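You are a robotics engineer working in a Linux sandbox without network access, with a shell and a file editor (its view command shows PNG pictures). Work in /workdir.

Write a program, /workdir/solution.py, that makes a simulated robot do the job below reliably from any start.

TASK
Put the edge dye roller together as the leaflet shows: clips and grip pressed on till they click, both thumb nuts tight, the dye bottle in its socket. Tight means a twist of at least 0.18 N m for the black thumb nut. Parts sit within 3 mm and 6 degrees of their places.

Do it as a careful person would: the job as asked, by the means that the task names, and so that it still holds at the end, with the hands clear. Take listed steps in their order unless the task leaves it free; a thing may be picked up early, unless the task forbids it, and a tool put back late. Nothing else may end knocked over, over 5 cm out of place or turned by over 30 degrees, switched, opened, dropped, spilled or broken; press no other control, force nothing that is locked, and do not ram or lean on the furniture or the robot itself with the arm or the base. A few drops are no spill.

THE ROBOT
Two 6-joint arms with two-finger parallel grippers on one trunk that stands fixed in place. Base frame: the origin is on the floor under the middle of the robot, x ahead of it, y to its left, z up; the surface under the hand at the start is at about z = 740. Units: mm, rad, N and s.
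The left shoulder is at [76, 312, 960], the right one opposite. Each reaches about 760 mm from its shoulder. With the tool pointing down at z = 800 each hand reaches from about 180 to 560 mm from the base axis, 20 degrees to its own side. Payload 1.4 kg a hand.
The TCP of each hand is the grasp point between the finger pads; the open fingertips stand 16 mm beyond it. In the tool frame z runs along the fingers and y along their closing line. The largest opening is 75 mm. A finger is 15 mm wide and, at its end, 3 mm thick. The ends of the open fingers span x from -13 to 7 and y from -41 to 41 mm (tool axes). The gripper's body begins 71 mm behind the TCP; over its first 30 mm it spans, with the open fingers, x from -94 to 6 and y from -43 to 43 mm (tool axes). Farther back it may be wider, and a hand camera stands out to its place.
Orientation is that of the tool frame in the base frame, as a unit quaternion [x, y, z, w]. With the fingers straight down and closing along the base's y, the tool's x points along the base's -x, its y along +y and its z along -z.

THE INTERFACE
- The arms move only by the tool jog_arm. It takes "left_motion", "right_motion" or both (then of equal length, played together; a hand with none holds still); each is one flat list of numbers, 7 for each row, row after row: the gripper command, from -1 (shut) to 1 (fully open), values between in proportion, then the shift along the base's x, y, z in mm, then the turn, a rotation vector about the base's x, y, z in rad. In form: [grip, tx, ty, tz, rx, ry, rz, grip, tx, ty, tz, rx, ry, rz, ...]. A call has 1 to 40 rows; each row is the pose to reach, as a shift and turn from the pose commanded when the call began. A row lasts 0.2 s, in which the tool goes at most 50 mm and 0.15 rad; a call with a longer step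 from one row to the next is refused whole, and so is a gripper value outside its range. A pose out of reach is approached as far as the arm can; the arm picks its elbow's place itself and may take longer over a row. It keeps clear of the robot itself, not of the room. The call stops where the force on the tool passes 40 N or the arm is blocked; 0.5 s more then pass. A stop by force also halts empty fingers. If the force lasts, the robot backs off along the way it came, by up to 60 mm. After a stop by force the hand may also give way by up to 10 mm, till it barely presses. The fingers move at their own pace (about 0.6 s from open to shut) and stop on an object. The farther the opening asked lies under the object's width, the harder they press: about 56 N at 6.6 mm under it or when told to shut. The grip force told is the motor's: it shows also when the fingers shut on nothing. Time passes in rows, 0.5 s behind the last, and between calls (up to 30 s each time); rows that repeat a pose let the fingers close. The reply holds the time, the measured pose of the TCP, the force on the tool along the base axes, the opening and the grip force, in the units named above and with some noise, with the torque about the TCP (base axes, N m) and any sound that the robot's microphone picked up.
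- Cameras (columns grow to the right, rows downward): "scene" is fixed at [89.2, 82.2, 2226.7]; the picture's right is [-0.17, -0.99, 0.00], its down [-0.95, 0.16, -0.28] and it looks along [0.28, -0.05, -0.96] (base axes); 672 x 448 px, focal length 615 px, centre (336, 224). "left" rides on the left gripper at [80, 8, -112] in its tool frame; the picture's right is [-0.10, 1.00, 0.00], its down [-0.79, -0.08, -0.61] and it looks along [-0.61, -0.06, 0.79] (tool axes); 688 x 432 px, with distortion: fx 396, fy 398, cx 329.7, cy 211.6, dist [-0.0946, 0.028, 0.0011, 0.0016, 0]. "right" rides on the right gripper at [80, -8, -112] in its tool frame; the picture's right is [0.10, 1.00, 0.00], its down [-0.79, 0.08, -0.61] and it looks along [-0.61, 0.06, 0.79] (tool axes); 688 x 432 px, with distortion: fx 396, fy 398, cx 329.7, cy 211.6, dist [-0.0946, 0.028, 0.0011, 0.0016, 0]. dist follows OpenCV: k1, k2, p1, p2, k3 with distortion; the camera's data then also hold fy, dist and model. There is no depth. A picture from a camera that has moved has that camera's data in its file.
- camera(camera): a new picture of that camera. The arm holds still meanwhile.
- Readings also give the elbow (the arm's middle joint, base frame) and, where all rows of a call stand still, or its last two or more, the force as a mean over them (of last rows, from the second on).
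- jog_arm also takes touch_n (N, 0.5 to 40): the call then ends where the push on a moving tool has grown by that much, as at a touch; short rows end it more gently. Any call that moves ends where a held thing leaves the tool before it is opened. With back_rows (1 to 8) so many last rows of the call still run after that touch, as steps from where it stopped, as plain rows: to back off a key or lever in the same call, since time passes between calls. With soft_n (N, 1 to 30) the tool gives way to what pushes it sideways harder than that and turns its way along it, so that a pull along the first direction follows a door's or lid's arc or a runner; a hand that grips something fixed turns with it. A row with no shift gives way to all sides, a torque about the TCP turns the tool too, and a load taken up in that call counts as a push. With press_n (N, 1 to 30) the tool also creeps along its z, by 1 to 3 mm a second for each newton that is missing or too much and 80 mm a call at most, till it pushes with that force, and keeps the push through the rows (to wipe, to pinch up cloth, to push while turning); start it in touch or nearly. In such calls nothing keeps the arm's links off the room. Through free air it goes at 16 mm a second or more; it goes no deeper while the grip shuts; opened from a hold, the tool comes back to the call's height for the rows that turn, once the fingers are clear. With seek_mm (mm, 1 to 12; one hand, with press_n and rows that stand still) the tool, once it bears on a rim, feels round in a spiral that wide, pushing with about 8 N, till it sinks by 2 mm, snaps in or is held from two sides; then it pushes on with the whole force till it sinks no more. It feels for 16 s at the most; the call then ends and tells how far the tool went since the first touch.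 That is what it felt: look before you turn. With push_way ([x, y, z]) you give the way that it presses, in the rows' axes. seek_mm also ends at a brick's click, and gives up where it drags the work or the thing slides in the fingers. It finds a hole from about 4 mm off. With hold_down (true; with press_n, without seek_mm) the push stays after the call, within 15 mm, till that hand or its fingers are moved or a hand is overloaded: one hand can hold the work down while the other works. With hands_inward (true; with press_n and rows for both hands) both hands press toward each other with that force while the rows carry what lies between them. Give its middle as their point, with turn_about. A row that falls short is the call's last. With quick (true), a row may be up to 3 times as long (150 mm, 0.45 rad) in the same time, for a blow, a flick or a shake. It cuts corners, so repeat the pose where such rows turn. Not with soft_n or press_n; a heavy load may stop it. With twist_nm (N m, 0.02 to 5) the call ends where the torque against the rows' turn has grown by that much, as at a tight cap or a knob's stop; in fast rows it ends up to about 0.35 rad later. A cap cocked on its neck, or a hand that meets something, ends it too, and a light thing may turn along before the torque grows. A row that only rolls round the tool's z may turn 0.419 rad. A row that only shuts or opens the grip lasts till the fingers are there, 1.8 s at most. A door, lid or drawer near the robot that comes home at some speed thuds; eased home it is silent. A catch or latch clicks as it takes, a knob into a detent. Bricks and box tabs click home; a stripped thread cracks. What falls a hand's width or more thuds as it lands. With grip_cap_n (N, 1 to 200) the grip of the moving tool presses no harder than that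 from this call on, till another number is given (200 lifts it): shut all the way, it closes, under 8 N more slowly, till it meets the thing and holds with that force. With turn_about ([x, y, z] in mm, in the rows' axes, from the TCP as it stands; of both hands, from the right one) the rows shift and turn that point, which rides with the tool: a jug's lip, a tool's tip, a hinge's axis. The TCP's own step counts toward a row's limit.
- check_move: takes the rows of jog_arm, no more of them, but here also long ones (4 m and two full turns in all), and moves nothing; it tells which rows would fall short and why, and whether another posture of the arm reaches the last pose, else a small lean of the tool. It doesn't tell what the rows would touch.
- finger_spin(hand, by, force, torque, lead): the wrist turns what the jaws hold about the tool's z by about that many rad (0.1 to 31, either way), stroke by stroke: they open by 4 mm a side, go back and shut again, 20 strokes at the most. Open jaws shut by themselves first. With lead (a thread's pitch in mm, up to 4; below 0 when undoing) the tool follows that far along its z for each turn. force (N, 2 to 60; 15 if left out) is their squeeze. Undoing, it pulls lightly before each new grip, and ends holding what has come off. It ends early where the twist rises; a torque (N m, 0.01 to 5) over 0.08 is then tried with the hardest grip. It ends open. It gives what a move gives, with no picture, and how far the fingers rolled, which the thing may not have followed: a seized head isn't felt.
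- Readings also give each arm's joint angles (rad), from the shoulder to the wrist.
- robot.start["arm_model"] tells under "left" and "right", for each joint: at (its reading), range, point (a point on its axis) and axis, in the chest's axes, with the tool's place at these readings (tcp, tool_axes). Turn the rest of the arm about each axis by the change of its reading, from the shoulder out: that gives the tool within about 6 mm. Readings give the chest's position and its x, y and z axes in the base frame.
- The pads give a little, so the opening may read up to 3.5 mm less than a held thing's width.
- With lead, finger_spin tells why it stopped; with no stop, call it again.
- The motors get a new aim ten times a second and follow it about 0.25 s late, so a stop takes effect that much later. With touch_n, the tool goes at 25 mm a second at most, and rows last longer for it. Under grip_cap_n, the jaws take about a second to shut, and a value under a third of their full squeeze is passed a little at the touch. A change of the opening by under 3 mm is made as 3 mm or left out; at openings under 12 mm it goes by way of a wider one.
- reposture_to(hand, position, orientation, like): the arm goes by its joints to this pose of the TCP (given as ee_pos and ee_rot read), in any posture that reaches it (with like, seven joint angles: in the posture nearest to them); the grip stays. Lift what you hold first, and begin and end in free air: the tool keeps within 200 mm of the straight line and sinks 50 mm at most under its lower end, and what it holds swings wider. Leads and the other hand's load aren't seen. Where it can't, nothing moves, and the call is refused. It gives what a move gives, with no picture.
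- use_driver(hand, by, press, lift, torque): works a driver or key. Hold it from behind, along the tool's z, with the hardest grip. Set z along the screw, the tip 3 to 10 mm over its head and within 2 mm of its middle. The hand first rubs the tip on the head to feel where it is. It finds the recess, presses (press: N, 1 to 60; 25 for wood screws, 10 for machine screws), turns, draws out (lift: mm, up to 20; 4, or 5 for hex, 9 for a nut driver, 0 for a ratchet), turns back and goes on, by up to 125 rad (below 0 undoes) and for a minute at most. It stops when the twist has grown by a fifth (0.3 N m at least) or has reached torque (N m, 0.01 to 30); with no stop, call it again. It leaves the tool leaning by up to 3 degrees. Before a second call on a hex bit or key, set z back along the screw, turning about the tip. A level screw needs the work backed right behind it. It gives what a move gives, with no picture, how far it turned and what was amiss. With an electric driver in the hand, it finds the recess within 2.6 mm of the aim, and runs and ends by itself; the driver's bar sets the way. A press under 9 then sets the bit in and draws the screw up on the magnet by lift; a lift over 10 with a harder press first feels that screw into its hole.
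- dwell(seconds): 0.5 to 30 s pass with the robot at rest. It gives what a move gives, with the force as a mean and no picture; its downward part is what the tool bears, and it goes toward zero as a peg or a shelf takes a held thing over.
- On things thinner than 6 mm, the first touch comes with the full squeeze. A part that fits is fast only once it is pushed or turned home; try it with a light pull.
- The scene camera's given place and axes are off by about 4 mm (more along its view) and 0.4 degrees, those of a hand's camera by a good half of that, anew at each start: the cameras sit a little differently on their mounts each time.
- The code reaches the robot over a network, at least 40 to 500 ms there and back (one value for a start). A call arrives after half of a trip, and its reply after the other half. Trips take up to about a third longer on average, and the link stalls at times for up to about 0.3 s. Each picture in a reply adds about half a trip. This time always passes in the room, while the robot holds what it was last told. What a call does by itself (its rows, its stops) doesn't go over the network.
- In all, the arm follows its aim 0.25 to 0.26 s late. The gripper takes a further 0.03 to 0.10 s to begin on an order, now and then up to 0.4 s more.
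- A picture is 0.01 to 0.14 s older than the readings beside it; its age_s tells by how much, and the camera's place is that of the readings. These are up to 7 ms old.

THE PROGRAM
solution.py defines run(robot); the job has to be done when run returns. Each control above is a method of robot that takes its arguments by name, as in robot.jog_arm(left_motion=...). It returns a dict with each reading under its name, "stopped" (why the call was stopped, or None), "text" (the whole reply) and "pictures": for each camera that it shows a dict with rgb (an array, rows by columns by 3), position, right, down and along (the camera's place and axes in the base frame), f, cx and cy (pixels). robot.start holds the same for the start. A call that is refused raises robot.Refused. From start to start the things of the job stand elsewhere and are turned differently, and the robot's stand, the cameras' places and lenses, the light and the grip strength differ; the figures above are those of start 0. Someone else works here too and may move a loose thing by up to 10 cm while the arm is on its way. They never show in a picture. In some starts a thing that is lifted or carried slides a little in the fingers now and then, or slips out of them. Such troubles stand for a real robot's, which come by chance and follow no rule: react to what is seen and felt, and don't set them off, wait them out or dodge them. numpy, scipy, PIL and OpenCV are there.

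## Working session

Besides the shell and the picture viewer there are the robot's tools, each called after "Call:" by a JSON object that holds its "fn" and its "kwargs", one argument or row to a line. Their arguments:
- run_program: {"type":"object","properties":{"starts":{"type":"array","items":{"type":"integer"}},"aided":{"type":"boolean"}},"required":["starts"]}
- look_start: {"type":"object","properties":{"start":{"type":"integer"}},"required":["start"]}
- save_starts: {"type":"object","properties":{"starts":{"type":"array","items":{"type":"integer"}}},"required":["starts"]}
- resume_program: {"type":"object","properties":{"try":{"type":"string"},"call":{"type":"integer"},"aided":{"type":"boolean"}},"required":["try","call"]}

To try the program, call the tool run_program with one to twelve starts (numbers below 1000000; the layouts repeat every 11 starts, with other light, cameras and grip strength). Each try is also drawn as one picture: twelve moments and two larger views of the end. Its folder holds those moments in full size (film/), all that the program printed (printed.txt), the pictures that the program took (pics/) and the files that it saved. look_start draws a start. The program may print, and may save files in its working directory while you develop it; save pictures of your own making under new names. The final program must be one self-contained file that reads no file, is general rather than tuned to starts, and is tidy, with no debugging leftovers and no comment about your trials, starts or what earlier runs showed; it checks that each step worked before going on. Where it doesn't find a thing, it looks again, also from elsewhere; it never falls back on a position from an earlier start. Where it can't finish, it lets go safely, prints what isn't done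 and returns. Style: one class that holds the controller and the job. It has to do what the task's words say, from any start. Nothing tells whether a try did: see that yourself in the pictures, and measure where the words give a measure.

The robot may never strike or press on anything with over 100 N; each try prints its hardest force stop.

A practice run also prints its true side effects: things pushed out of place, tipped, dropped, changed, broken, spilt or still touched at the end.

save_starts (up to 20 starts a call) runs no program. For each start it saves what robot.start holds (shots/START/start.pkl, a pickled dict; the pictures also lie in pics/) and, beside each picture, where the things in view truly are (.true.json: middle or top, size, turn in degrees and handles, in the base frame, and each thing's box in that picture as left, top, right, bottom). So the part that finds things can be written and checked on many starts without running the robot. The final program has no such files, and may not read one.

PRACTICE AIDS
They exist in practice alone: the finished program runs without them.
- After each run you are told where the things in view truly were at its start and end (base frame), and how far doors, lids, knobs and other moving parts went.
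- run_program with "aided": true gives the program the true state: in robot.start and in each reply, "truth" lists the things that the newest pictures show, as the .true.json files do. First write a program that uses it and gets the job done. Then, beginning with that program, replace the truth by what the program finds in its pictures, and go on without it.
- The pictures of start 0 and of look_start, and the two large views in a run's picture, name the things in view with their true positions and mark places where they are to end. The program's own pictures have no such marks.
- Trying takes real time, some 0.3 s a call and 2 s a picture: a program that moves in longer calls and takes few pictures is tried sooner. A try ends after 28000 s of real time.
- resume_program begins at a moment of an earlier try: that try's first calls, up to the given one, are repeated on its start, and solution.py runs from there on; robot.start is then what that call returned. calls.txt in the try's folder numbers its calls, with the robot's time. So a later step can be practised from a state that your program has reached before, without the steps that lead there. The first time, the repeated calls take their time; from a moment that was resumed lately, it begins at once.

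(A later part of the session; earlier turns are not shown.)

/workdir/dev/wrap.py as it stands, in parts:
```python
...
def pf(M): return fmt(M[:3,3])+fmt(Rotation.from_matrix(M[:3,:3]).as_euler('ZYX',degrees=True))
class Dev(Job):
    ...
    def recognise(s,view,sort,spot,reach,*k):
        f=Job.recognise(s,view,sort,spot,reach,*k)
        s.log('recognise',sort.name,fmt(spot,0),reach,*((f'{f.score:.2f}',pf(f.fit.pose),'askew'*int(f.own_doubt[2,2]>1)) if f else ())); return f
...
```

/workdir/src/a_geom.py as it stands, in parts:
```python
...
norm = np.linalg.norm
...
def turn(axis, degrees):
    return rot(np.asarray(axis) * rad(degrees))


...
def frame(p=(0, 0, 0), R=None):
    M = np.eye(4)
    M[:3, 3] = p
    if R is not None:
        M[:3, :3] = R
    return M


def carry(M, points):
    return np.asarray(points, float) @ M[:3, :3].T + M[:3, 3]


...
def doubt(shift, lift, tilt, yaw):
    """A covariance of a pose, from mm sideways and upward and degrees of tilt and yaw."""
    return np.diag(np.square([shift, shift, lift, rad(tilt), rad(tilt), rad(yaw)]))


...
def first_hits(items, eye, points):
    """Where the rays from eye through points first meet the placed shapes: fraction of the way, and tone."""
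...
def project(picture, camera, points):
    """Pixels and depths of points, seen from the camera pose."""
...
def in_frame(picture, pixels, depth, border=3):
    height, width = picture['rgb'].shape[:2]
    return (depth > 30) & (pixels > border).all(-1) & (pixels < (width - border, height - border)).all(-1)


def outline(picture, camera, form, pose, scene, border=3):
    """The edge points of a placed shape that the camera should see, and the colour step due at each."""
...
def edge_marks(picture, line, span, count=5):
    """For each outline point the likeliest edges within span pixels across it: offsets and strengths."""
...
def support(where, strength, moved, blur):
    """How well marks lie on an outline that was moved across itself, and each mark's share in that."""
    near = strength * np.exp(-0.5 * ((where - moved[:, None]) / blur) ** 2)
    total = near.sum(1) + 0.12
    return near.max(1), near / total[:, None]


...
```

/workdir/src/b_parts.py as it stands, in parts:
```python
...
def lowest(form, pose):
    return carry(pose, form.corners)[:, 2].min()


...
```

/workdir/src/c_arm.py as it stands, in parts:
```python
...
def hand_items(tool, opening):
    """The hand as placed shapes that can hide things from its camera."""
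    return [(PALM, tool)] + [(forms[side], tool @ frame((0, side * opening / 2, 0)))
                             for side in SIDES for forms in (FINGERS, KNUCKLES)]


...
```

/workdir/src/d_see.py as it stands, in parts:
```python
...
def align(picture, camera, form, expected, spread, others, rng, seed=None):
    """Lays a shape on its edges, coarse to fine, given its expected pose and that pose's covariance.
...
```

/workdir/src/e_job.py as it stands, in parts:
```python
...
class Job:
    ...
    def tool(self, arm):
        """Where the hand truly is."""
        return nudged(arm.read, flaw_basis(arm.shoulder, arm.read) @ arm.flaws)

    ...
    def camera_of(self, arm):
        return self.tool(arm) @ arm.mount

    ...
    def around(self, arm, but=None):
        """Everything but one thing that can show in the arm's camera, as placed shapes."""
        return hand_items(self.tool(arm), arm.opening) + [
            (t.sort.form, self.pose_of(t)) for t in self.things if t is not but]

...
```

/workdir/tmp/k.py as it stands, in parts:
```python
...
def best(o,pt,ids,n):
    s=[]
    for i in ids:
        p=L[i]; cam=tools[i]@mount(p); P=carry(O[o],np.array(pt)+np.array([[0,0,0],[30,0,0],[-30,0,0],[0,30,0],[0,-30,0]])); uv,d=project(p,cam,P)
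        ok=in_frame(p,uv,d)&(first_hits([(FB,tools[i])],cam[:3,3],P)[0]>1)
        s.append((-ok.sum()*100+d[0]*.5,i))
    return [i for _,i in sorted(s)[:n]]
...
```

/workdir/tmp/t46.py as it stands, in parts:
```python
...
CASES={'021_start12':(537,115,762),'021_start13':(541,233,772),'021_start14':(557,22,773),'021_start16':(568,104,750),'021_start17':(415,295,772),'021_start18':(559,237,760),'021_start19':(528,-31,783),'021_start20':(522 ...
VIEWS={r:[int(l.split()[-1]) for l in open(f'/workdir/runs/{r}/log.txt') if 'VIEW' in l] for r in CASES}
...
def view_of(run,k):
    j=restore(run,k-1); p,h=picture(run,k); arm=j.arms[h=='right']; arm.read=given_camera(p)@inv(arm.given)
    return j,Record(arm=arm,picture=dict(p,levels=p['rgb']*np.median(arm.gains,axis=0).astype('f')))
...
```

```bash
cd /workdir; sed -n 880,1173p src/e_job.py
```

```text
    def is_caught(self, move, level):
        """Whether a part, moved to and fro under a light push, is held from both sides."""
        sort, ends = move.thing.sort, []
        aside = self.before_seat(move.thing, move.seat)[1] * (0, 1, 1)
        for side in SIDES:
            self.rock_through(move.arm, (self.entering(move, level, aside + 6 * side * X), 0.8 * self.way_in(sort), 7))
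            ends.append(self.before_seat(move.thing, move.seat)[1][0])
        self.rock_through(move.arm, (self.entering(move, level, aside + np.mean(ends) * X), 0.8 * self.way_in(sort), 4))
        self.note('wiggle', move.thing, move.seat, np.round(ends, 1), float(ends[1] - ends[0]))
        return ends[1] - ends[0] < (3.5 if sort is NUT and level > sort.stop + 2.5 else 2 * sort.slack[0] + 4)

    def feel_in(self, move, mistrust):
        """Lets a lined-up part in; where it lands on a rim, tries the likeliest places round about.

        mistrust: how far off the camera may be about the part's distance, the more the smaller it is."""
        thing, sort = move.thing, move.thing.sort
        across = np.array([X, np.cross(sort.way, X)])
        takes = np.exp(-0.5 * np.square((PECKS[:, None] - PECKS) / sort.slack).sum(axis=2))
        ray = unit(carry(inv(self.base.pose), [self.pose_of(thing)[:3, 3], self.camera_of(move.arm)[:3, 3]]).T @ (1, -1))
        blind = across @ ray * mistrust / sort.radius
        odds = np.exp(-0.5 * (PECKS @ inv(1.5 ** 2 * np.eye(2) + np.outer(blind, blind)) * PECKS).sum(axis=1))
        level, drift, deep = np.inf, ORIGIN, sort.stop + sort.drop + 5
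        for step in range(15):
            height, aside = self.before_seat(thing, move.seat)
            if height < level - 1.3 or height < deep - 0.5 < level:
                level = self.lower(move, aside * (step > 0))
                if level < deep and (sort not in (TROUGH, CLIP, NUT) or self.is_caught(move, level)):
                    here = self.entering(move, *self.before_seat(thing, move.seat))
                    self.rock_through(move.arm, (here, 3 * self.way_in(sort), 6), (here, 0.5 * self.way_in(sort), 4))
                    self.note('in', thing, move.seat, step)
                    return True
                continue
            level = min(level, height)
            odds *= 1 - 0.75 * takes[norm(PECKS - across @ aside, axis=1).argmin()]
            aim = PECKS[(takes @ odds).argmax()] @ across
            twist = np.clip(step - 3, 0, 3) * 25 / max(sort.radius, 35)
            self.peck(move, level, aim - drift, twist, 3.5 if level < sort.entry - 5 else 2)
            drift = np.clip(drift + 0.4 * (self.before_seat(thing, move.seat)[1] - aim), -3, 3)
        return False

    def slide(self, arm, length):
        """Shifts what the fingers hold along the base's y, pushing harder while it lags."""
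        way, force = self.base.pose[:3, 1], 0.0
        goal = shifted(self.tool(arm), way * length)
        for _ in range(9):
            self.rock_through(arm, (goal, way * force, 4), (goal, way * force, 2), (goal, ORIGIN, 3))
            left = (goal - self.tool(arm))[:3, 3] @ way
            self.note('slide', None, 0, float(length), float(force), float(left))
            if abs(left) < 0.7:
                break
            force = np.clip(force * (force * left > 0) + 0.3 * left + 0.2 * np.sign(left), -7, 7)

    def bring_midway(self, move):
        """Slides a part that is in its slot to the middle of its play along the base's y."""
        for _ in range(3):
            self.check_aim(move, slide=1)
            off = self.before_seat(move.thing, move.seat)[1][1]
            if abs(off) < 1:
                break
            self.slide(move.arm, -off)

    def press(self, move):
        """Pushes a part on, harder each time; tells whether it was heard to snap."""
        thing, arm = move.thing, move.arm
        for force in thing.sort.press:
            here, push = self.tool(arm), force * self.way_in(thing.sort)
            self.rock_through(arm, (here, push, 9), (here, push, 3), (here, ORIGIN, 5))
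            self.note('press', thing, move.seat, force)
            if any(sound in words for words in self.heard for sound in ('snap', 'click')):
                return True
        return False

    def insert(self, move):
        thing, sort = move.thing, move.thing.sort
        self.travel(move.arm, self.raised(move.arm, self.entering(move, sort.entry + 20)))
        for mistrust in (40, 110, 60):
            self.line_up(move)
            self.heard = []
            if self.feel_in(move, mistrust):
                if sort in (WIPER, CLIP):
                    self.bring_midway(move)
                if not sort.press or self.press(move):
                    return
            self.draw_out(thing)
        raise RuntimeError(f'the {sort.name} does not go in')

    def count_in(self, thing, seat):
        """Takes a part as fitted; it and those before it may have come to lie anywhere within their play."""
        thing.seat, self.setbacks = seat, 0
        for each in self.things:
            if each.seat is not None:
                sort, due = each.sort, self.base.pose @ each.sort.seats[each.seat]
                each.pose = nudged(each.pose, -misplacement(sort, each.pose, due) * (1, 1, sort is not NUT, 1, 1, 1))
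                self.tie(each, self.riding(each.pose, self.base), sort.play)

    def sits(self, view, thing, seat):
        """Whether a picture shows a part in its seat as well as anywhere near it; if so, it counts as fitted."""
        sort = thing.sort
        free = self.measure(view, thing)
        height = np.clip(self.before_seat(thing, seat)[0], 0, sort.stop)
        pose = shifted(nudged(thing.pose, -self.off_seat(thing, seat)), -height * self.way_in(sort))
        rows = self.riding(pose, self.base) - self.riding(pose, view.arm)
        fit = align(view.picture, self.camera_of(view.arm), sort.form, pose, sort.play + rows @ self.spread @ rows.T,
                    self.around(view.arm, thing), self.rng)
        self.note('released', thing, seat, f'{free:.2f}', f'{fit.agreement:.2f}' if fit else None, fit and misplacement(sort, fit.pose, pose)[:3].round(1))
        if not fit or fit.agreement < max(SEEN - 0.05, free - 0.05):
            return False
        off = np.abs(misplacement(sort, fit.pose, pose)[:3])
        if (off > (2.5, 1.9 if sort is WIPER else 2.8, 3.5 if sort is NUT else 1.5)).any():
            return False
        self.count_in(thing, seat)
        self.measure(view, thing)
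        return True

    def centre(self, wiper):
        """Sees that the pressing has left the wiper midway between the cheeks, and slides it back if not."""
        wiper.finished = True
        for _ in range(3):
            self.loosen(wiper, np.diag(np.square(np.r_[2.5 * Y, ORIGIN])))
            for side in (0, 1):
                self.go_and_look(carry(wiper.pose, WIPER.middle), self.base, wiper, away=200, side=side)
            self.note('centre', wiper, 0, wiper.agreement, float(np.sqrt(np.diag(self.spread)[wiper.slot][1])))
            move = abs(self.before_seat(wiper, 0)[1][1]) > 1.8 and self.plan(wiper, 0)
            if not move or move.seat is None:
                return
            self.grip(move)
            self.bring_midway(move)
            self.unload(wiper)
            self.let_go(move.arm, wiper)
            self.count_in(wiper, 0)

    # ------------------------------------------------------------ the nuts

    def turning(self, nut, grasp, degrees):
        """The tool pose that holds a nut at some angle about its stud."""
        return frame(nut.pose[:3, 3], self.base.pose[:3, :3] @ turn(Z, degrees)) @ grasp.pose

    def best_stroke(self, nut):
        """The arm and grasp that allow a long and easy turn of a nut, with that turn's first angle and its length."""
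        grasps = [g for g in grasps_of(NUT) if g.pinch is NUT.pinches[0]]
        costs = self.grasp_costs(NUT, grasps, [self.seat_pose(NUT, nut.seat)], self.maps(nut), RELEASE_GAP + 1, 8)[0]
        best = (np.inf,)
        for count in range(2, 14):
            worst = np.max([np.roll(costs, k, axis=2) for k in range(count + 1)], axis=0)
            best = min(best, (worst.min() - 6 * np.log(count), *np.unravel_index(worst.argmin(), worst.shape), count))
        if not np.isfinite(best[0]):
            raise RuntimeError('the nut cannot be turned')
        _, a, g, first, count = best
        angles = first * 15 - np.arange(0, count * 15 + 1, 5)
        room = self.room(self.arms[a], np.array([self.turning(nut, grasps[g], each) for each in angles]))
        angles = angles[room > min(0.3, 0.6 * room.max())]
        return self.arms[a], grasps[g], angles[0], angles[0] - angles[-1]

    def tighten(self, nut):
        """Screws a nut down, stroke by stroke, till a firm twist stops two of them, the second at once."""
        arm, grasp, first, sweep = self.best_stroke(nut)
        self.note('strokes', nut, nut.seat, arm.name, first, sweep, angle(grasp.pose[:3, 2], -Z))
        nut.pose = frame(nut.pose[:3, 3], self.base.pose[:3, :3] @ turn(Z, first))
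        self.close_in(arm, nut, grasp.pose, grasp.pinch.width)
        turned, stops, lag = 0.0, 0, ORIGIN
        wide = grasp.pinch.width + 2 * RELEASE_GAP + 2
        for stroke in range(3600 // sweep):
            angles = np.arange(0, 31, 2) if stops else np.r_[0, sweep * eased(rad(sweep) * 300, 42)]
            path = [self.turning(nut, grasp, first - each) for each in angles]
            self.open_to(arm, 0, [self.command_for(arm, pose, -Z) for pose in path[1:]], twist_nm=FIRM_TWIST)
            stops = stops + 1 if 'torque' in self.halt else 0
            done = int(np.argmin([distance(self.tool(arm), pose) for pose in path]))
            if abs(arm.opening - grasp.pinch.width) > 4 or norm(gap(self.tool(arm), path[done])[:3]) > 15:
                raise RuntimeError('the fingers have come off the nut')
            turned += angles[done]
            self.note('stroke', nut, nut.seat, stroke, stops, float(turned), arm.torque, arm.force, gap(self.tool(arm), path[done])[:3].round(1))
            if stops == 2:
                break
            nut.pose = shifted(nut.pose, -Z * np.clip(self.before_seat(nut, nut.seat)[0], 0, angles[done] / 360))
            self.open_to(arm, wide, [self.command_for(arm, shifted(pose, -lag)) for pose in path[done::-1]])
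            lag = np.clip(lag + 0.6 * gap(self.tool(arm), path[0])[:3], -5, 5)
            if stroke % 4 == 0:
                self.loosen(nut, doubt(0, 0.7, 0, 0))
                self.look(arm, self.base, nut)
        else:
            self.lose(nut, 'does not get tight')
        self.open_to(arm, wide)
        self.let_go(arm, nut)
        self.loosen(nut, doubt(0.3, 1.5, 0.5, 0))
        self.look(arm, self.base, nut)
        self.note('tight', nut, nut.seat, float(turned), nut.agreement)
        if turned < 4 * 360 and self.before_seat(nut, nut.seat)[0] > 4:
            raise RuntimeError('the nut binds above its seat')
        nut.finished = True

    # ------------------------------------------------------------ the order of the work

    def make_room(self, thing, seat):
        """Puts aside a loose part that keeps the hands from another one, or else draws that one nearer."""
        ends = (thing.pose, self.seat_pose(thing.sort, seat))
        others = [(min(norm((other.pose - end)[:3, 3]) for end in ends), other)
                  for sort in LOOSE for other in self.loose(sort) if other is not thing]
        for away, other in sorted(others, key=lambda pair: pair[0]):
            if away < 250 and self.plan(thing, seat, without=other):
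                return self.put_aside(other)
        self.rake(thing)

    def install(self, sort):
        """Brings a part of a sort to a free seat, or to the table where it has to be taken another way."""
        taken = {thing.seat for thing in self.known(sort)}
        pairs = [(thing, seat) for thing in self.loose(sort) for seat in range(len(sort.seats)) if seat not in taken]
        for thing, seat in pairs:
            if not sort.press and self.is_at(thing, seat, sort.stop + 4):
                view = self.go_and_look(carry(thing.pose, sort.middle), self.base, away=210, side=1, but=thing)
                if view and self.sits(view, thing, seat):
                    return
        moves = [move for move in (self.plan(*pair) for pair in pairs) if move]
        if not moves:
            return self.make_room(*pairs[0])
        move = min(moves, key=lambda m: m.cost)
        thing = move.thing
        self.pick(move)
        if move.seat is None:
            return self.set_down(thing, move.goal)
        self.insert(move)
        self.unload(thing)
        if sort.press:
            self.count_in(thing, move.seat)
        self.let_go(move.arm, thing)
        if not sort.press and not self.sits(self.look(move.arm, self.base, but=thing), thing, move.seat):
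            raise RuntimeError(f'the {sort.name} does not seem to sit')

    def lies_on_base(self, thing):
        corners = carry(inv(self.base.pose) @ thing.pose, thing.sort.form.corners)
        return (np.abs(corners[:, :2]) < (82, 102)).all(axis=1).any()

    def gets_hemmed_in(self, thing):
        """Whether a loose part will be much harder to take once the plate and the fence are on."""
        if thing.sort not in LOOSE or self.setbacks > 2 or norm((thing.pose - self.base.pose)[:2, 3]) > 200:
            return False
        coming = [(sort.form, self.base.pose @ sort.seats[0]) for sort in (PLATE, FENCE)]
        now, later = (self.first_grasps(thing, grasps_of(thing.sort), height_maps(self.standing(thing) + more))[0].min()
                      for more in ([], coming))
        return later > now + 4

    def next_chore(self):
        """What the state of the work calls for first, as words, a method and its subject; None when all is done."""
        for arm in self.arms:
            if arm.load:
                return f'put the {arm.load.sort.name} down', self.put_aside, arm.load
        for sort in FIXTURES + LOOSE + STEPS:
            if len(self.known(sort)) < max(1, len(sort.seats)):
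                return f'find the {sort.name}', self.find, sort
        for nut in self.known(NUT):
            if nut.seat is not None and not nut.finished:
                return 'tighten the nut', self.tighten, nut
        to_fit = [sort for sort in STEPS if self.loose(sort)]
        if to_fit[:1] == [PLATE] and not self.known(WIPER)[0].finished:
            return 'centre the wiper', self.centre, self.known(WIPER)[0]
        for sort in to_fit[1:]:
            for thing in self.loose(sort):
                if self.lies_on_base(thing) or to_fit[0] is PLATE and self.gets_hemmed_in(thing):
                    return f'move the {sort.name} out of the way', self.put_aside, thing
        return (f'fit the {to_fit[0].name}', self.install, to_fit[0]) if to_fit else None

    def work(self):
        """Does chore after chore, and takes each up anew after a mishap, till all is done or one won't succeed."""
        effort = Counter()
        while (chore := self.next_chore()) and effort[chore[0]] < PATIENCE:
            words, method, subject = chore
            self.note(words, None, 0)
            effort[words] += 1
            try:
                method(subject)
            except (RuntimeError, self.robot.Refused) as mishap:
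                print(f'While trying to {words}: {mishap}.')
                self.note('MISHAP', None, 0, mishap)
                effort[words] += 5 if method == self.find else 1
                self.setbacks += 1
                self.back_off()
        if chore:
            left = [sort.name for sort in STEPS
                    if sum(t.seat is not None and (t.finished or sort is not NUT) for t in self.known(sort)) < len(sort.seats)]
            print(f'Could not {chore[0]}. Not done: {", ".join(left)}.')
        self.stand_clear()

    def stand_clear(self):
        for arm in sorted(self.arms, key=lambda each: each.load is None):
            try:
                if arm.load:
                    self.touch_down(arm.load)
                self.park(arm)
            except (RuntimeError, self.robot.Refused) as mishap:
                print(f'While clearing the hands: {mishap}.')


def run(robot):
    Job(robot).work()
```

```bash
cd /workdir; cat tmp/t46.py; echo -----; cat tmp/t47.py; echo ----; cat tmp/p2.sh; echo ----; cat dev/wrap.py
```

```text
exec(open('/workdir/dev/wrap.py').read())
CASES={'021_start12':(537,115,762),'021_start13':(541,233,772),'021_start14':(557,22,773),'021_start16':(568,104,750),'021_start17':(415,295,772),'021_start18':(559,237,760),'021_start19':(528,-31,783),'021_start20':(522,340,762),'021_start21':(488,182,783),'021_start22':(471,234,772),'021_start23':(555,-82,763),'021_start27':(495,233,772)}
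VIEWS={r:[int(l.split()[-1]) for l in open(f'/workdir/runs/{r}/log.txt') if 'VIEW' in l] for r in CASES}
CASES.update({'020_start146':(533,-21,783),'020_start153':(487,495,772),'020_start143':(526,133.5,771),'020_start151':(498,225,762)})
VIEWS.update({'020_start146':[93,95,97],'020_start153':[146,148,150],'020_start143':[89,91],'020_start151':[139,141]})
def view_of(run,k):
    j=restore(run,k-1); p,h=picture(run,k); arm=j.arms[h=='right']; arm.read=given_camera(p)@inv(arm.given)
    return j,Record(arm=arm,picture=dict(p,levels=p['rgb']*np.median(arm.gains,axis=0).astype('f')))
if __name__=='__main__':
    ims=[]
    for run,c in CASES.items():
        for k in VIEWS[run][:2]:
            j,v=view_of(run,k); u=project(v.picture,j.camera_of(v.arm),np.array(c,float))[0].astype(int); im=np.pad(v.picture['rgb'],((110,110),(110,110),(0,0)))[max(u[1],0):u[1]+220,max(u[0],0):u[0]+220].copy()
            cv2.putText(im,run[9:],(3,14),0,.5,(255,0,255),1); ims.append(im)
    show(ims,cols=8)
-----
exec(open('/workdir/tmp/t46.py').read().split("if __name__")[0])
if len(sys.argv)>2: exec(open(sys.argv[2]).read())
half=int(sys.argv[1]); good=tot=0; t00=time.time()
for run,c in list(CASES.items())[half::2]:
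    out=[]
    for i,k in enumerate(VIEWS[run]):
        j,v=view_of(run,k); j.things=[t for t in j.things if not (t.sort is CHEEK and norm(carry(t.pose,CHEEK.middle)-c)<12)]
        hints=j.hints['cheek']; spot=carry(hints[-1],CHEEK.middle); f=j.recognise(v,CHEEK,spot,globals().get('REACH',50),hints)
        d=norm(carry(f.fit.pose,CHEEK.middle)-c) if f else 999; tot+=1; good+=d<7
        out.append(f'{f.score:.2f} d{d:3.0f} t{angle(f.fit.pose[:3,2],Z):3.0f}'+' *'[int(d<7)] if f else 'none')
    print(run[9:].ljust(4),f'moved {norm((spot-c)[:2]):3.0f} |',' | '.join(out),flush=True)
print(good,tot,round(time.time()-t00),'s')
----
(timeout 500 python3 $1 0 $2 > tmp/o1.txt 2>&1 & timeout 500 python3 $1 1 $2 > tmp/o2.txt 2>&1; wait); cat tmp/o1.txt tmp/o2.txt | cut -c1-170 | tail -40
----
"""dev wrapper: logging, snapshots, resume"""
exec(open('/workdir/dev/env.py').read())
import io,copy,traceback
KINDS={k.name:k for k in FIXTURES+STEPS}
class P(pickle.Pickler):
    def persistent_id(s,o):
        if isinstance(o,Record) and hasattr(o,'spins') and KINDS.get(o.name) is o: return o.name
class U(pickle.Unpickler):
    def persistent_load(s,n): return KINDS[n]
def dumps(o):
    b=io.BytesIO(); P(b).dump(o); return b.getvalue()
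def loads(b): return U(io.BytesIO(b)).load()
class Spy:
    def __init__(s,r,n=0): s.r=r; s.n=n; s.start=r.start; s.Refused=r.Refused; s.clock=r.start.get('clock',0); s.truth=r.start.get('truth'); s.job=None
    def __getattr__(s,name):
        def f(**k):
            if s.job is not None: s.job.snapshot()
            s.n+=1; r=getattr(s.r,name)(**k); s.clock=r.get('clock',s.clock); s.truth=r.get('truth',s.truth)
            if name=='camera' and s.job is not None:
                p=r['pictures'][k['camera']]; pickle.dump((dict(p,rgb=cv2.imencode('.png',p['rgb'],[cv2.IMWRITE_PNG_COMPRESSION,1])[1]),k['camera']),open(f'st/p{s.n}.pkl','wb'))
            if name!='camera':
                x=[l for l in r['text'].split('\n') if l and not l.startswith(('left_','right_','chest','clock','left joints','right joints','stops so far'))]
                if x: s.job.log('   !!',' / '.join(x)[:330])
                pickle.dump((s.n,name,k,{a:b for a,b in r.items() if a not in('pictures','truth')}),s.job.mvf); s.job.mvf.flush()
            return r
        return f
SKIP=('robot','logf','mvf','overview','reply','t0')
def fmt(v,d=1): return '('+' '.join(f'{x:.{d}f}' for x in np.ravel(v))+')'
def tw(t): return fmt(t[:3])+fmt(np.degrees(t[3:]))
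def pf(M): return fmt(M[:3,3])+fmt(Rotation.from_matrix(M[:3,:3]).as_euler('ZYX',degrees=True))
class Dev(Job):
    def __init__(s,robot,state=None,n=0):
        s.logf=open('log.txt','w'); s.mvf=open('mv.pkl','wb'); os.makedirs('st',exist_ok=True); s.t0=time.process_time(); s.line=[]
        spy=Spy(robot,n)
        if state is None: Job.__init__(s,spy)
        else:
            s.__dict__.update(loads(open(state,'rb').read())); s.robot=spy; s.overview=None; s.line=[]
        spy.job=s
    def log(s,*a):
        s.flush(); print(f'[{s.robot.n} {s.robot.clock:.0f}s]',*a,file=s.logf,flush=True)
    def flush(s):
        if s.line: l=s.line; s.line=[]; print('      ',' '.join(l),file=s.logf,flush=True)
    def snapshot(s):
        open(f'st/{s.robot.n}.pkl','wb').write(dumps({k:v for k,v in s.__dict__.items() if k not in SKIP}))
    def snap(s,arm):
        v=Job.snap(s,arm); s.flush(); s.line=[f'pic{s.robot.n} {arm.name[0]}']; return v
    def measure(s,view,thing,*k):
        def rel(): return inv(s.tool(view.arm))@s.pose_of(thing)
        a=rel(); r=Job.measure(s,view,thing,*k); d=in_axes(s.tool(view.arm))@gap(rel(),a)
        s.line.append(f'{thing.sort.name[:7]}:{r:.2f}{fmt(d[:3])}{np.degrees(norm(d[3:])):.1f}' ); return r
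    def search_wider(s,view,thing,d):
        a=inv(s.tool(view.arm))@s.pose_of(thing); Job.search_wider(s,view,thing,d); d=in_axes(s.tool(view.arm))@gap(inv(s.tool(view.arm))@s.pose_of(thing),a)
        s.line.append(f'WIDE:{thing.agreement:.2f}{fmt(d[:3])}{np.degrees(norm(d[3:])):.1f}')
    def recognise(s,view,sort,spot,reach,*k):
        f=Job.recognise(s,view,sort,spot,reach,*k)
        s.log('recognise',sort.name,fmt(spot,0),reach,*((f'{f.score:.2f}',pf(f.fit.pose),'askew'*int(f.own_doubt[2,2]>1)) if f else ())); return f
    def find(s,sort):
        Job.find(s,sort); t=s.known(sort)[-1]; s.log('FOUND',sort.name,pf(t.pose))
    def note(s,what,thing,seat,*x):
        x=[round(v,2) if isinstance(v,float) else v for v in x]
        if thing is None: return s.log(('== ' if not x else '')+what,*x)
        a=thing.arm; s.log(what,thing.sort.name,seat,tw(s.off_seat(thing,seat)),*x,*(('F',fmt(a.force),'lag',fmt(s.tool(a)[:3,3]-s.planned(a)[:3,3])) if a else ()))
    def pick(s,move):
        thing=move.thing; T=thing.pose@move.spin@move.grasp.pose@move.skew; G=move.goal@move.grasp.pose
        s.log('PICK',thing.sort.name,pf(thing.pose),move.arm.name,'seat',move.seat,f'cost {move.cost:.1f} w {move.grasp.pinch.width} skew {fmt(np.degrees(rotvec(move.skew)),0)} z',fmt(T[:3,2],2),'x',fmt(T[:3,0],2),'-> z',fmt(G[:3,2],2),'x',fmt(G[:3,0],2)); Job.pick(s,move)
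        s.log('held',f'open {move.arm.opening}','vs plan',tw(gap(thing.pose@move.grasp.pose,np.eye(4))))
    def lose(s,thing,why):
        s.log('LOST',thing.sort.name,why); Job.lose(s,thing,why)
    def go(s,fn,limit=2400):
        lib.watchdog(limit)
        try: fn()
        except BaseException: s.log(traceback.format_exc()); print(traceback.format_exc()[-700:])
        s.snapshot(); s.log('END cpu',round(time.process_time()-s.t0))
        for a in s.arms: s.log(a.name,'flaws',fmt(np.degrees(a.flaws[:6])))
def restore(run,n):
    """the job as it was after call n of a run (offline)"""
    j=Job.__new__(Job); j.__dict__.update(loads(open(f'/workdir/runs/{run}/st/{n}.pkl','rb').read())); return j
def picture(run,k):
    d=f'/workdir/runs/{run}'
    if os.path.exists(f'{d}/st/p{k}.pkl'):
        p,h=pickle.load(open(f'{d}/st/p{k}.pkl','rb')); p['rgb']=cv2.imdecode(p['rgb'],1); return p,h
    calls=[int(l.split()[0]) for l in open(d+'/calls.txt') if 'camera' in l]
    f=[x for x in sorted(glob.glob(d+'/pics/*.json')) if '/000_' not in x and 'true' not in x][calls.index(k)]; p=json.load(open(f)); p={a:(np.array(b) if isinstance(b,list) else b) for a,b in p.items()}
    p['rgb']=cv2.imread(f[:-5]+'.png')[:,:,::-1].copy(); return p,f[:-5].split('_')[-1]
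class Dropper(Dev):
    """lets go of one part on its way, to practise the recovery"""
    def insert(s,move):
        s.count=getattr(s,'count',Counter()); s.count[move.thing.sort.name]+=1
        s.armed=s.drop is not None and s.drop[0]==move.thing.sort.name and s.count[s.drop[0]]==s.drop[2]
        try: return Dev.insert(s,move)
        finally: s.armed=False
    def send(s,arm,commands,**o):
        if getattr(s,'armed',False) and arm.load and len(commands)>8:
            s.armed=False; k=max(1,int(len(commands)*s.drop[1])); s.drop=None
            rows=[]
            for c in commands[:k+3]:
                b=rows[-1] if rows else arm.aim; n=int(distance(c,b)/44)+1; rows+=[nudged(b,gap(c,b)*(i+1)/n) for i in range(n)]
            rows=rows[:40]; load=arm.load; g=min(1,2*(arm.opening+14)/WIDEST-1)
            r=s.robot.jog_arm(**{arm.name+'_motion':[float(v) for i,row in enumerate(rows) for v in (g if i>=len(rows)-4 else -1,*gap(row,arm.aim))]})
            s.absorb(r); arm.aim=arm.read if r['stopped'] else rows[-1]; s.log('DROP',load.sort.name,pf(s.pose_of(load))); s.open_to(arm,0)
        return Job.send(s,arm,commands,**o)
class Collector(Dropper):
    def find(s,sort):
        if s.drop is not None or sort is not CHEEK: return Dropper.find(s,sort)
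        spot=carry(s.hints['cheek'][-1],sort.middle)
        for away,side in ((250,0),(290,1),(250,-1)):
            s.go_and_look(spot,away=away,side=side); s.log('VIEW',s.robot.n)
        for arm in s.arms: s.park(arm)
        s.robot.camera(camera='scene'); s.log('SCENE',s.robot.n); json.dump(s.robot.truth,open('truth.json','w'),default=lambda o:np.asarray(o).tolist())
        raise SystemExit
```

```bash
cd /workdir; for f in runs/0{17,18,19,20}_start*/log.txt; do grep -H -A400 'PICK cheek.*seat None' $f | grep -m1 'FOUND cheek' | cut -c1-150; done; cat dev/env.py; cat dev/sub.py; sed -n 1,357p src/a_geom.py | grep -n '^def \|^class \|^[A-Z_]* =' | cut -c1-150
```

```text
runs/018_start122/log.txt-[126 285s] FOUND cheek (366.0 133.1 740.7)(59.3 0.4 -1.1)
runs/018_start129/log.txt-[399 944s] FOUND cheek (616.9 -8.6 740.0)(-75.0 0.0 0.0)
runs/019_start133/log.txt-[135 297s] FOUND cheek (365.8 146.3 739.9)(59.3 0.5 -1.1)
runs/020_start146/log.txt-[258 522s] FOUND cheek (258.6 652.7 785.2)(-55.3 -89.9 -59.0)
runs/020_start151/log.txt-[167 356s] FOUND cheek (283.9 -61.7 744.7)(-90.7 -0.7 -90.4)
runs/020_start153/log.txt-[208 498s] FOUND cheek (544.4 -617.3 784.9)(-96.4 89.9 -65.8)
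import sys,os; sys.path.insert(0,'/workdir/dev'); os.environ['OPENBLAS_NUM_THREADS']='1'
import lib,pickle,time,json,glob
for _f in sorted(glob.glob('/workdir/src/*.py')): exec(compile(open(_f).read(),_f,'exec'))
np.set_printoptions(precision=2,suppress=True,linewidth=200)
rng=np.random.default_rng(0)
def draw(p,cam,items,scene,sc=2,col=(255,0,255),im=None):
    if im is None: im=cv2.resize(p['rgb'],None,fx=sc,fy=sc,interpolation=cv2.INTER_CUBIC)
    for f,M in items:
        for q in outline(p,cam,f,M,scene).pixels: cv2.circle(im,tuple(((q+.5)*sc*16-8).round().astype(int)),11,col,-1,cv2.LINE_AA,4)
    return im
def show(ims,out='/workdir/tmp/a.png',cols=2,flip=False):
    ims=[(i[::-1,::-1] if flip else i) for i in ims]
    H=max(i.shape[0] for i in ims);W=max(i.shape[1] for i in ims)
    ims=[np.pad(i,((0,H-i.shape[0]),(0,W-i.shape[1]),(0,0))) for i in ims]
    while len(ims)%cols: ims.append(ims[0]*0)
    cv2.imwrite(out,np.vstack([np.hstack(ims[i:i+cols]) for i in range(0,len(ims),cols)])[:,:,::-1])
NAMES={'dye trough':TROUGH,'small dye bottle':BOTTLE,'bearing cheek':CHEEK,'black wiper bar':WIPER,'brass roller':ROLLER,'steel work plate':PLATE,'blue guide fence':FENCE,'red bearing clip':CLIP,'black turning grip':GRIP,'black thumb nut':NUT,'roller parts board':PARTS_BOARD,'roller rest':ROLLER_REST}
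def sub(f,a,b,n=1):
    f={'a':'a_geom','b':'b_parts','c':'c_arm','d':'d_see','e':'e_job'}.get(f,f); f=f if '/' in f else f'/workdir/src/{f}.py'
    s=open(f).read(); assert s.count(a)==n,(a,s.count(a)); open(f,'w').write(s.replace(a,b))
20:def unit(v):
24:def rot(vector):
28:def turn(axis, degrees):
32:def rotvec(R):
36:def frame(p=(0, 0, 0), R=None):
44:def carry(M, points):
48:def shifted(M, by):
52:def nudged(M, twist):
57:def gap(A, B):
62:def lever(offset):
69:def in_axes(R):
73:def doubt(shift, lift, tilt, yaw):
78:def distance(A, B):
84:def heading(v):
88:def angle(a, b):
92:def swing(a, b):
100:TONES = dict(table=(200, 200, 190), green=(52, 95, 70), wood=(170, 120, 66), red=(175, 48, 43),
105:def hull(corners, tone, step=3.0, edges=True):
123:def box(xs, ys, zs, tone, step=3.0, edges=True):
127:def rod(centre, axis, span, radius, tone, step=3.0, hole=False):
155:def rounded_rim(half_length, half_width, height, radius, tone):
163:def set_off(solid, by):
169:def depth_in(solid, points):
173:def shape(*parts):
197:def first_hits(items, eye, points):
225:def project(picture, camera, points):
239:def sight(picture, camera, pixels):
247:def given_camera(picture):
252:def in_frame(picture, pixels, depth, border=3):
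257:def outline(picture, camera, form, pose, scene, border=3):
283:def hue(colours):
289:def edge_marks(picture, line, span, count=5):
315:def support(where, strength, moved, blur):
322:def best_shift(J, where, strength, root, mean, span, rng):
```

```bash
cd /workdir; timeout 200 python3 tmp/t46.py >/dev/null 2>&1; ls -la tmp/a.png; cat tmp/t37.py
```

```text
-rw-r--r-- 1 agent agent 2177548 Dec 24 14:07 tmp/a.png
exec(open('/workdir/dev/wrap.py').read())
import re,warnings; warnings.simplefilter('ignore')
for run in sys.argv[1:]:
  for m in re.finditer(r'\[(\d+) \d+s\] recognise ([a-z ]+) \((\S+) (\S+) (\S+)\) (\d+) ?(.*)',open(f'/workdir/runs/{run}/log.txt').read()):
    k=int(m.group(1)); sort=KINDS[m.group(2)]
    p,h=picture(run,k); j=restore(run,k-1); arm=j.arms[h=='right']
    arm.read=given_camera(p)@inv(arm.given)
    if m.group(6)=='35': j.forget(j.loose(sort)[-1])
    view=Record(arm=arm,picture=dict(p,levels=p['rgb']*np.median(arm.gains,axis=0).astype('f'))); t0=time.time()
    f=j.recognise(view,sort,np.array(m.group(3,4,5),float),int(m.group(6)),j.hints.get(sort.name,()) if m.group(6)!='35' else ())
    old=re.findall(r'-?\d+\.\d+',m.group(7)); 
    d=norm(f.fit.pose[:3,3]-np.array(old[1:4],float)) if f and old else -1
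    print(run[-3:],k,sort.name,m.group(6),'was',old[0] if old else None,'askew'*('askew' in m.group(7)),'now',*((f'{f.score:.2f}',f'{f.fit.agreement:.2f}','askew'*int(f.own_doubt[2,2]>1),f'd {d:.1f}',pf(f.fit.pose) if d>3 else '') if f else ()),f'{time.time()-t0:.0f}s',flush=True)
```

View /workdir/tmp/a.png

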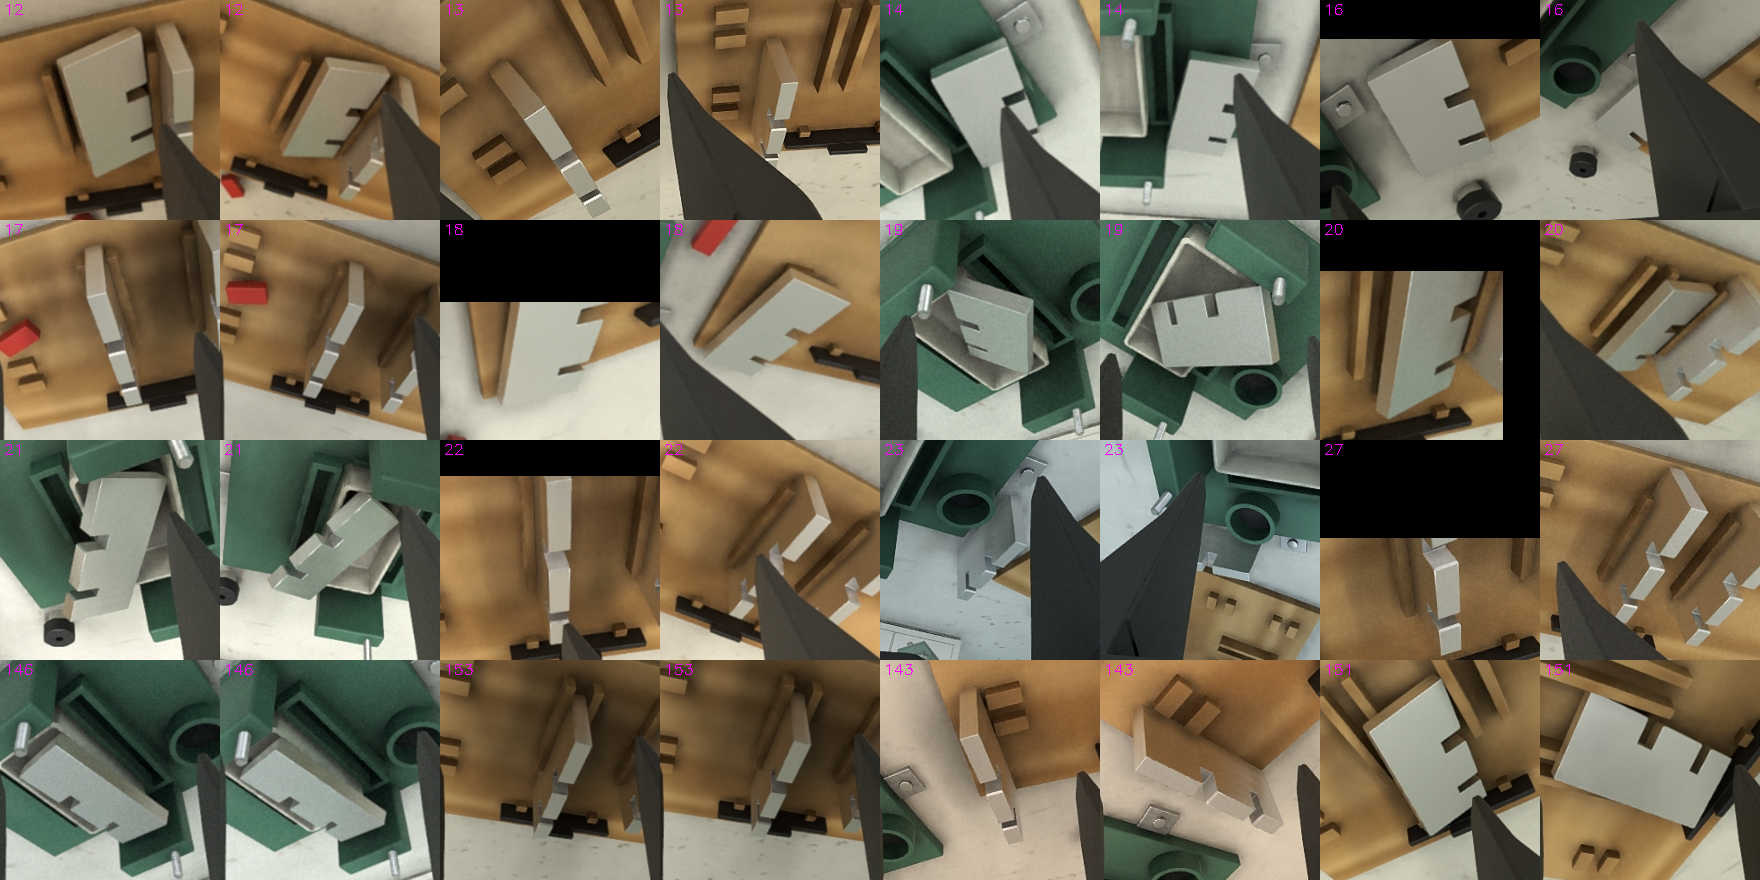

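```bash
cd /workdir; python3 - <<'E'
s=open('tmp/t47.py').read()
s=s.replace("f=j.recognise(v,CHEEK,spot,","moved=norm((spot-c)[:2]); spot=spot if moved<45 else c+(spot-c)*30/moved; f=j.recognise(v,CHEEK,spot,").replace("{norm((spot-c)[:2]):3.0f}","{moved:3.0f}")
open('tmp/t47.py','w').write(s)
E
cat > tmp/pa.py <<'E'
CHEEK.rests=(LEVEL,turn(X,90),turn(X,-90))
E
cat > tmp/pb.py <<'E'
CHEEK.rests=(LEVEL,turn(X,90),turn(X,-90)); CHEEK.falls=tuple(turn(X,a) for a in (-60,-30,30,60))
E
bash tmp/p2.sh tmp/t47.py tmp/pa.py; bash tmp/p2.sh tmp/t47.py tmp/pb.py; sed -n 257,357p src/a_geom.py
```

```text
12   moved  26 | 0.76 d  1 t109* | 0.48 d 93 t 81  | 0.33 d 89 t 90 
14   moved  43 | 0.29 d 62 t 90  | 0.48 d  5 t 92* | 0.35 d 61 t 90 
17   moved   8 | 0.70 d  3 t  0* | 0.70 d  3 t  1* | 0.70 d  3 t  1*
19   moved  21 | 0.34 d 74 t 90  | 0.46 d 46 t  0  | 0.51 d 75 t 90 
21   moved  18 | 0.40 d 73 t 90  | 0.42 d 76 t 90  | 0.34 d 66 t 90 
23   moved 108 | 0.65 d  3 t  0* | 0.34 d 78 t  0  | 0.38 d106 t  1 
146  moved   8 | 0.32 d 13 t  4  | 0.39 d 67 t 91  | 0.44 d 66 t 90 
143  moved   2 | 0.76 d  2 t  0* | 0.69 d  1 t  0*
8 23 28 s
13   moved 128 | 0.82 d 17 t  3  | 0.71 d  2 t  0* | 0.40 d 47 t 90 
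16   moved 124 | 0.69 d  6 t 77* | 0.28 d 89 t 90  | 0.49 d 98 t 91 
18   moved 144 | 0.63 d  3 t 91* | 0.72 d  2 t 91* | 0.36 d106 t 90 
20   moved 157 | 0.30 d 72 t 90  | 0.38 d106 t 89  | 0.31 d 85 t 90 
22   moved  67 | 0.50 d 34 t 98  | 0.34 d 29 t 90  | 0.72 d  3 t  0*
27   moved 117 | 0.42 d109 t 90  | 0.74 d  3 t  0* | 0.38 d 84 t 90 
153  moved  22 | 0.37 d 62 t 90  | 0.37 d 63 t 90  | 0.36 d 22 t 90 
151  moved  32 | 0.82 d  5 t113* | 0.42 d 53 t 91 
7 23 26 s
12   moved  26 | 0.76 d  1 t109* | 0.49 d 82 t 30  | 0.45 d 68 t 21 
14   moved  43 | 0.27 d 67 t 90  | 0.48 d  5 t 92* | 0.35 d 61 t 90 
17   moved   8 | 0.70 d  3 t  0* | 0.70 d  3 t  1* | 0.70 d  3 t  1*
19   moved  21 | 0.31 d 73 t 60  | 0.32 d 63 t 60  | 0.44 d 75 t 90 
21   moved  18 | 0.45 d 74 t 30  | 0.43 d 62 t 90  | 0.36 d 55 t 11 
23   moved 108 | 0.65 d  3 t  0* | 0.27 d 54 t 30  | 0.38 d106 t  1 
146  moved   8 | 0.32 d 13 t  4  | 0.38 d 68 t 90  | 0.45 d 66 t 90 
143  moved   2 | 0.76 d  2 t  0* | 0.69 d  1 t  0*
8 23 38 s
13   moved 128 | 0.82 d 17 t  3  | 0.71 d  2 t  0* | 0.40 d 47 t 90 
16   moved 124 | 0.69 d  6 t 77* | 0.33 d 60 t 30  | 0.50 d 97 t 60 
18   moved 144 | 0.63 d  3 t 91* | 0.72 d  2 t 91* | 0.37 d106 t 90 
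20   moved 157 | 0.59 d 52 t 28  | 0.35 d 92 t 60  | 0.56 d100 t 45 
22   moved  67 | 0.42 d 41 t 83  | 0.30 d 68 t 60  | 0.72 d  3 t  0*
27   moved 117 | 0.39 d102 t 90  | 0.56 d 42 t 34  | 0.38 d 84 t 90 
153  moved  22 | 0.41 d 79 t 26  | 0.39 d 83 t 27  | 0.35 d 24 t 60 
151  moved  32 | 0.82 d  5 t113* | 0.47 d 73 t 88 
6 23 36 s
def outline(picture, camera, form, pose, scene, border=3):
    """The edge points of a placed shape that the camera should see, and the colour step due at each."""
    eye = camera[:3, 3]
    p = carry(pose, form.rows[:, 0])
    along, n1, n2 = (form.rows[:, k] @ pose[:3, :3].T for k in (1, 2, 3))
    way = unit(eye - p)
    f1, f2 = (n1 * way).sum(1), (n2 * way).sum(1)
    rim = f1 * f2 < 0
    pixels, depth = project(picture, camera, p)
    crease = (f1 > 0.06) & (f2 > 0.06) & ((n1 * n2).sum(1) < 0.9)
    end_on = np.abs((along * way).sum(1)) > 0.97
    k = np.flatnonzero((rim | crease) & in_frame(picture, pixels, depth, border) & ~end_on)
    across = unit(np.cross(along[k], way[k]))
    across *= np.sign((across * (n1 + n2)[k]).sum(1, keepdims=True) + 1e-9)
    beside = np.where(rim[k], depth[k] * 1.2 / picture['f'], 0)
    reach, tones = first_hits(scene, eye, p[k] + across * beside[:, None])
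    clear = (1 - reach) * depth[k] < np.where(rim[k], 2.2, 0.7)
    due = np.where(rim[k, None], tones - form.tones[k], np.nan)
    k, across, due = k[clear], across[clear], due[clear]
    run = unit(project(picture, camera, p[k] + 0.5 * along[k])[0] - pixels[k])
    normal = run[:, ::-1] * (1, -1)
    step = ((project(picture, camera, p[k] + 0.1 * across)[0] - pixels[k]) * normal).sum(1, keepdims=True) * 10
    return Record(points=p[k], pixels=pixels[k], normal=normal * np.sign(step), due=due, rim=rim[k],
                  tones=form.tones[k], gain=across * np.abs(step))


def hue(colours):
    """What is left of colours when their brightness is taken out, and so is much the same in light and shade."""
    grey = colours.mean(axis=-1, keepdims=True)
    return (colours - grey) / (grey + 12)


def edge_marks(picture, line, span, count=5):
    """For each outline point the likeliest edges within span pixels across it: offsets and strengths."""
    offsets = np.arange(-span - 3, span + 3.01, 0.5)
    grid = line.pixels[:, None] + offsets[None, :, None] * line.normal[:, None]
    run = (line.normal[:, ::-1] * (1, -1))[:, None]
    strips = [cv2.remap(picture['levels'], (grid + s * run).astype(np.float32), None, cv2.INTER_LINEAR,
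                        borderMode=cv2.BORDER_REPLICATE) for s in (-1.3, 0, 1.3)]
    colours = sum(strips) / 3
    slope = gaussian_filter1d(colours, 1.3, axis=1, order=1) * 2
    askew = norm(gaussian_filter1d(strips[2] - strips[0], 1.3, axis=1), axis=2) / 2.6
    contrast = np.nan_to_num(norm(line.due, axis=1))[:, None]
    known = contrast > 45
    size = norm(slope, axis=2)
    alike = (slope * unit(np.nan_to_num(line.due))[:, None]).sum(2) / (size + 1e-6)
    tint = np.nan_to_num(hue(line.tones + line.due) - hue(line.tones))[:, None]
    tinted = (gaussian_filter1d(hue(colours), 2.5, axis=1, order=1) * tint).sum(2) / ((tint * tint).sum(2) + 0.3)
    fits = np.where(known, np.clip(np.maximum(0.25 + 1.5 * alike, 24 * tinted - 0.4), 0.03, 1), 1)
    floor = 1.5 + 0.025 * colours.mean(axis=2) + 0.025 * contrast * known
    a, b, c = size[:, :-2], size[:, 1:-1], size[:, 2:]
    strength = np.where((b > a) & (b >= c) & (np.abs(offsets[1:-1]) <= span),
                        (fits * size ** 2 / (size ** 2 + floor ** 2 + 5 * askew ** 2))[:, 1:-1], 0)
    where = offsets[1:-1] + 0.25 * np.clip((a - c) / np.minimum(a - 2 * b + c, -1e-6), -1, 1)
    best = np.argsort(-strength, axis=1)[:, :count]
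    return np.take_along_axis(where, best, 1), np.take_along_axis(strength, best, 1)


def support(where, strength, moved, blur):
    """How well marks lie on an outline that was moved across itself, and each mark's share in that."""
    near = strength * np.exp(-0.5 * ((where - moved[:, None]) / blur) ** 2)
    total = near.sum(1) + 0.12
    return near.max(1), near / total[:, None]


def best_shift(J, where, strength, root, mean, span, rng):
    """The parameter change (prior: mean, and root of the covariance) that lays an outline on marks within span.

    Returns the change and the information that the picture gives about it."""
    A = J @ root
    rest = J @ mean
    worth = min(1.0, 6.0 / np.sqrt(len(J)))

    def settle(e):
        for blur in (1.8, 1.4, 1.1, 0.9, 0.8, 0.7):
            share = support(where, strength, A @ e + rest, blur)[1]
            w = share.sum(1) * worth / blur ** 2
            aim = (share * where).sum(1) / (share.sum(1) + 1e-9) - rest
            e = np.linalg.solve((A.T * w) @ A + np.eye(6), A.T @ (w * aim))
        fit = support(where, strength, A @ e + rest, 1.0)[0]
        return worth * np.log(fit + 0.2).sum() - 0.5 * e @ e, e, w

    def scattered(seeds, count, pixels):
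        scatter = np.linalg.cholesky(inv(A.T @ A / len(A) * 6 / pixels ** 2 + np.eye(6)))
        steps = rng.normal(size=(count * len(seeds), 6)) * rng.uniform(0.4, 1.3, (count * len(seeds), 1))
        return np.r_[seeds, np.repeat(seeds, count, axis=0) + steps @ scatter.T]

    kept = here = np.linalg.solve(root, -mean)[None]
    if span > 5:
        bins = np.arange(-span - 6, span + 6, 0.5)
        few = rng.permutation(len(J))[:240]
        for count, pixels, blur, keep in ((1800, span * 0.7, max(1.8, span / 6), 40),
                                          (30, span * 0.3, max(1.5, span / 9), 20), (30, span * 0.15, 1.2, 4)):
            tries = scattered(kept, count, pixels)
            table = np.log(0.2 + (strength[few, :, None] * np.exp(
                -0.5 * ((where[few, :, None] - bins) / blur) ** 2)).max(1))
            at = np.clip((tries @ A[few].T + rest[few] - bins[0]) * 2 + 0.5, 0, len(bins) - 1).astype(int)
            score = table[np.arange(len(few)), at].mean(1) * len(J) * worth - 0.5 * (tries ** 2).sum(1)
            kept = tries[np.argsort(-score)[:keep]]
        kept = np.r_[here, kept]
    _, e, w = max(map(settle, kept), key=lambda r: r[0])
```

```bash
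cd /workdir; cat > tmp/t48.py <<'E'
exec(open('/workdir/tmp/t46.py').read().split("if __name__")[0])
half=int(sys.argv[1]); T={}
for run,c in list(CASES.items())[half::2]:
    c=np.array(c,float); best=None
    # pick the view in which the centre is best visible
    for k in VIEWS[run]:
        j,v=view_of(run,k); j.things=[t for t in j.things if not (t.sort is CHEEK and norm(carry(t.pose,CHEEK.middle)-c)<12)]
        cam=j.camera_of(v.arm); oth=j.around(v.arm); hands=hand_items(j.tool(v.arm),v.arm.opening)
        px,d=project(v.picture,cam,c[None]); 
        if not in_frame(v.picture,px,d,50)[0] or first_hits(hands,cam[:3,3],c[None])[0][0]<1: continue
        cands=[]
        for tilt in range(-90,91,30):
          for yaw in range(0,360,15):
            R=turn(Z,yaw)@turn(X,tilt); pose=frame(c-R@CHEEK.middle,R)
            line=outline(v.picture,cam,CHEEK.form,pose,hands+[(CHEEK.form,pose)])
            if len(line.points)<30: continue
            w,s=edge_marks(v.picture,line,10); cands.append((support(w,s,np.zeros(len(w)),5)[0].mean(),pose))
        cands.sort(key=lambda f:-f[0])
        for _,pose in cands[:14]:
            f=align(v.picture,cam,CHEEK.form,pose,doubt(4,4,12,8),oth,rng,pose)
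            if f and norm(carry(f.pose,CHEEK.middle)-c)<9 and (best is None or f.agreement>best[0]): best=(f.agreement,k,f.pose)
        if best and best[0]>0.65: break
    if best: T[run]=best; print(run,best[1],f'{best[0]:.2f}',pf(best[2]),f'low {lowest(CHEEK.form,best[2]):.0f}',flush=True)
pickle.dump(T,open(f'/workdir/tmp/true{half}.pkl','wb'))
E
time bash tmp/p2.sh tmp/t48.py
```

```text
021_start12 88 0.76 (531.7 94.3 769.8)(-13.4 0.5 -109.0) low 750
021_start14 114 0.80 (552.6 0.0 773.9)(-11.4 0.2 -90.1) low 769
021_start17 112 0.72 (415.6 297.6 748.0)(10.4 -0.2 0.2) low 748
021_start19 166 0.85 (542.9 -15.4 790.6)(-34.8 17.8 113.5) low 755
021_start21 95 0.76 (501.3 198.9 773.0)(-33.3 -17.7 64.5) low 755
021_start23 117 0.66 (556.9 -83.7 738.2)(-2.5 -0.0 0.2) low 738
020_start146 93 0.55 (532.4 -35.3 764.8)(0.4 7.8 -34.8) low 756
020_start143 89 0.78 (527.7 134.5 746.2)(-5.4 -0.6 -0.0) low 746
021_start13 116 0.69 (542.2 234.4 745.6)(18.3 -0.4 -0.1) low 745
021_start16 83 0.69 (573.7 82.1 742.5)(1.2 -1.2 -77.2) low 737
021_start18 86 0.72 (555.1 213.9 757.8)(-12.3 7.2 -91.0) low 746
021_start20 87 0.85 (523.9 318.0 767.0)(-0.5 -0.5 -109.3) low 747
021_start22 132 0.70 (471.1 242.8 749.4)(-9.7 -0.5 10.7) low 748
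021_start27 88 0.74 (495.1 230.2 748.5)(-1.3 -0.1 0.2) low 748
020_start153 146 0.73 (486.4 499.7 748.0)(3.8 -0.2 0.3) low 748
020_start151 139 0.84 (496.4 205.3 770.7)(8.8 -0.3 -112.9) low 748
real	0m21.856s
user	0m36.109s
sys	0m1.283s
```

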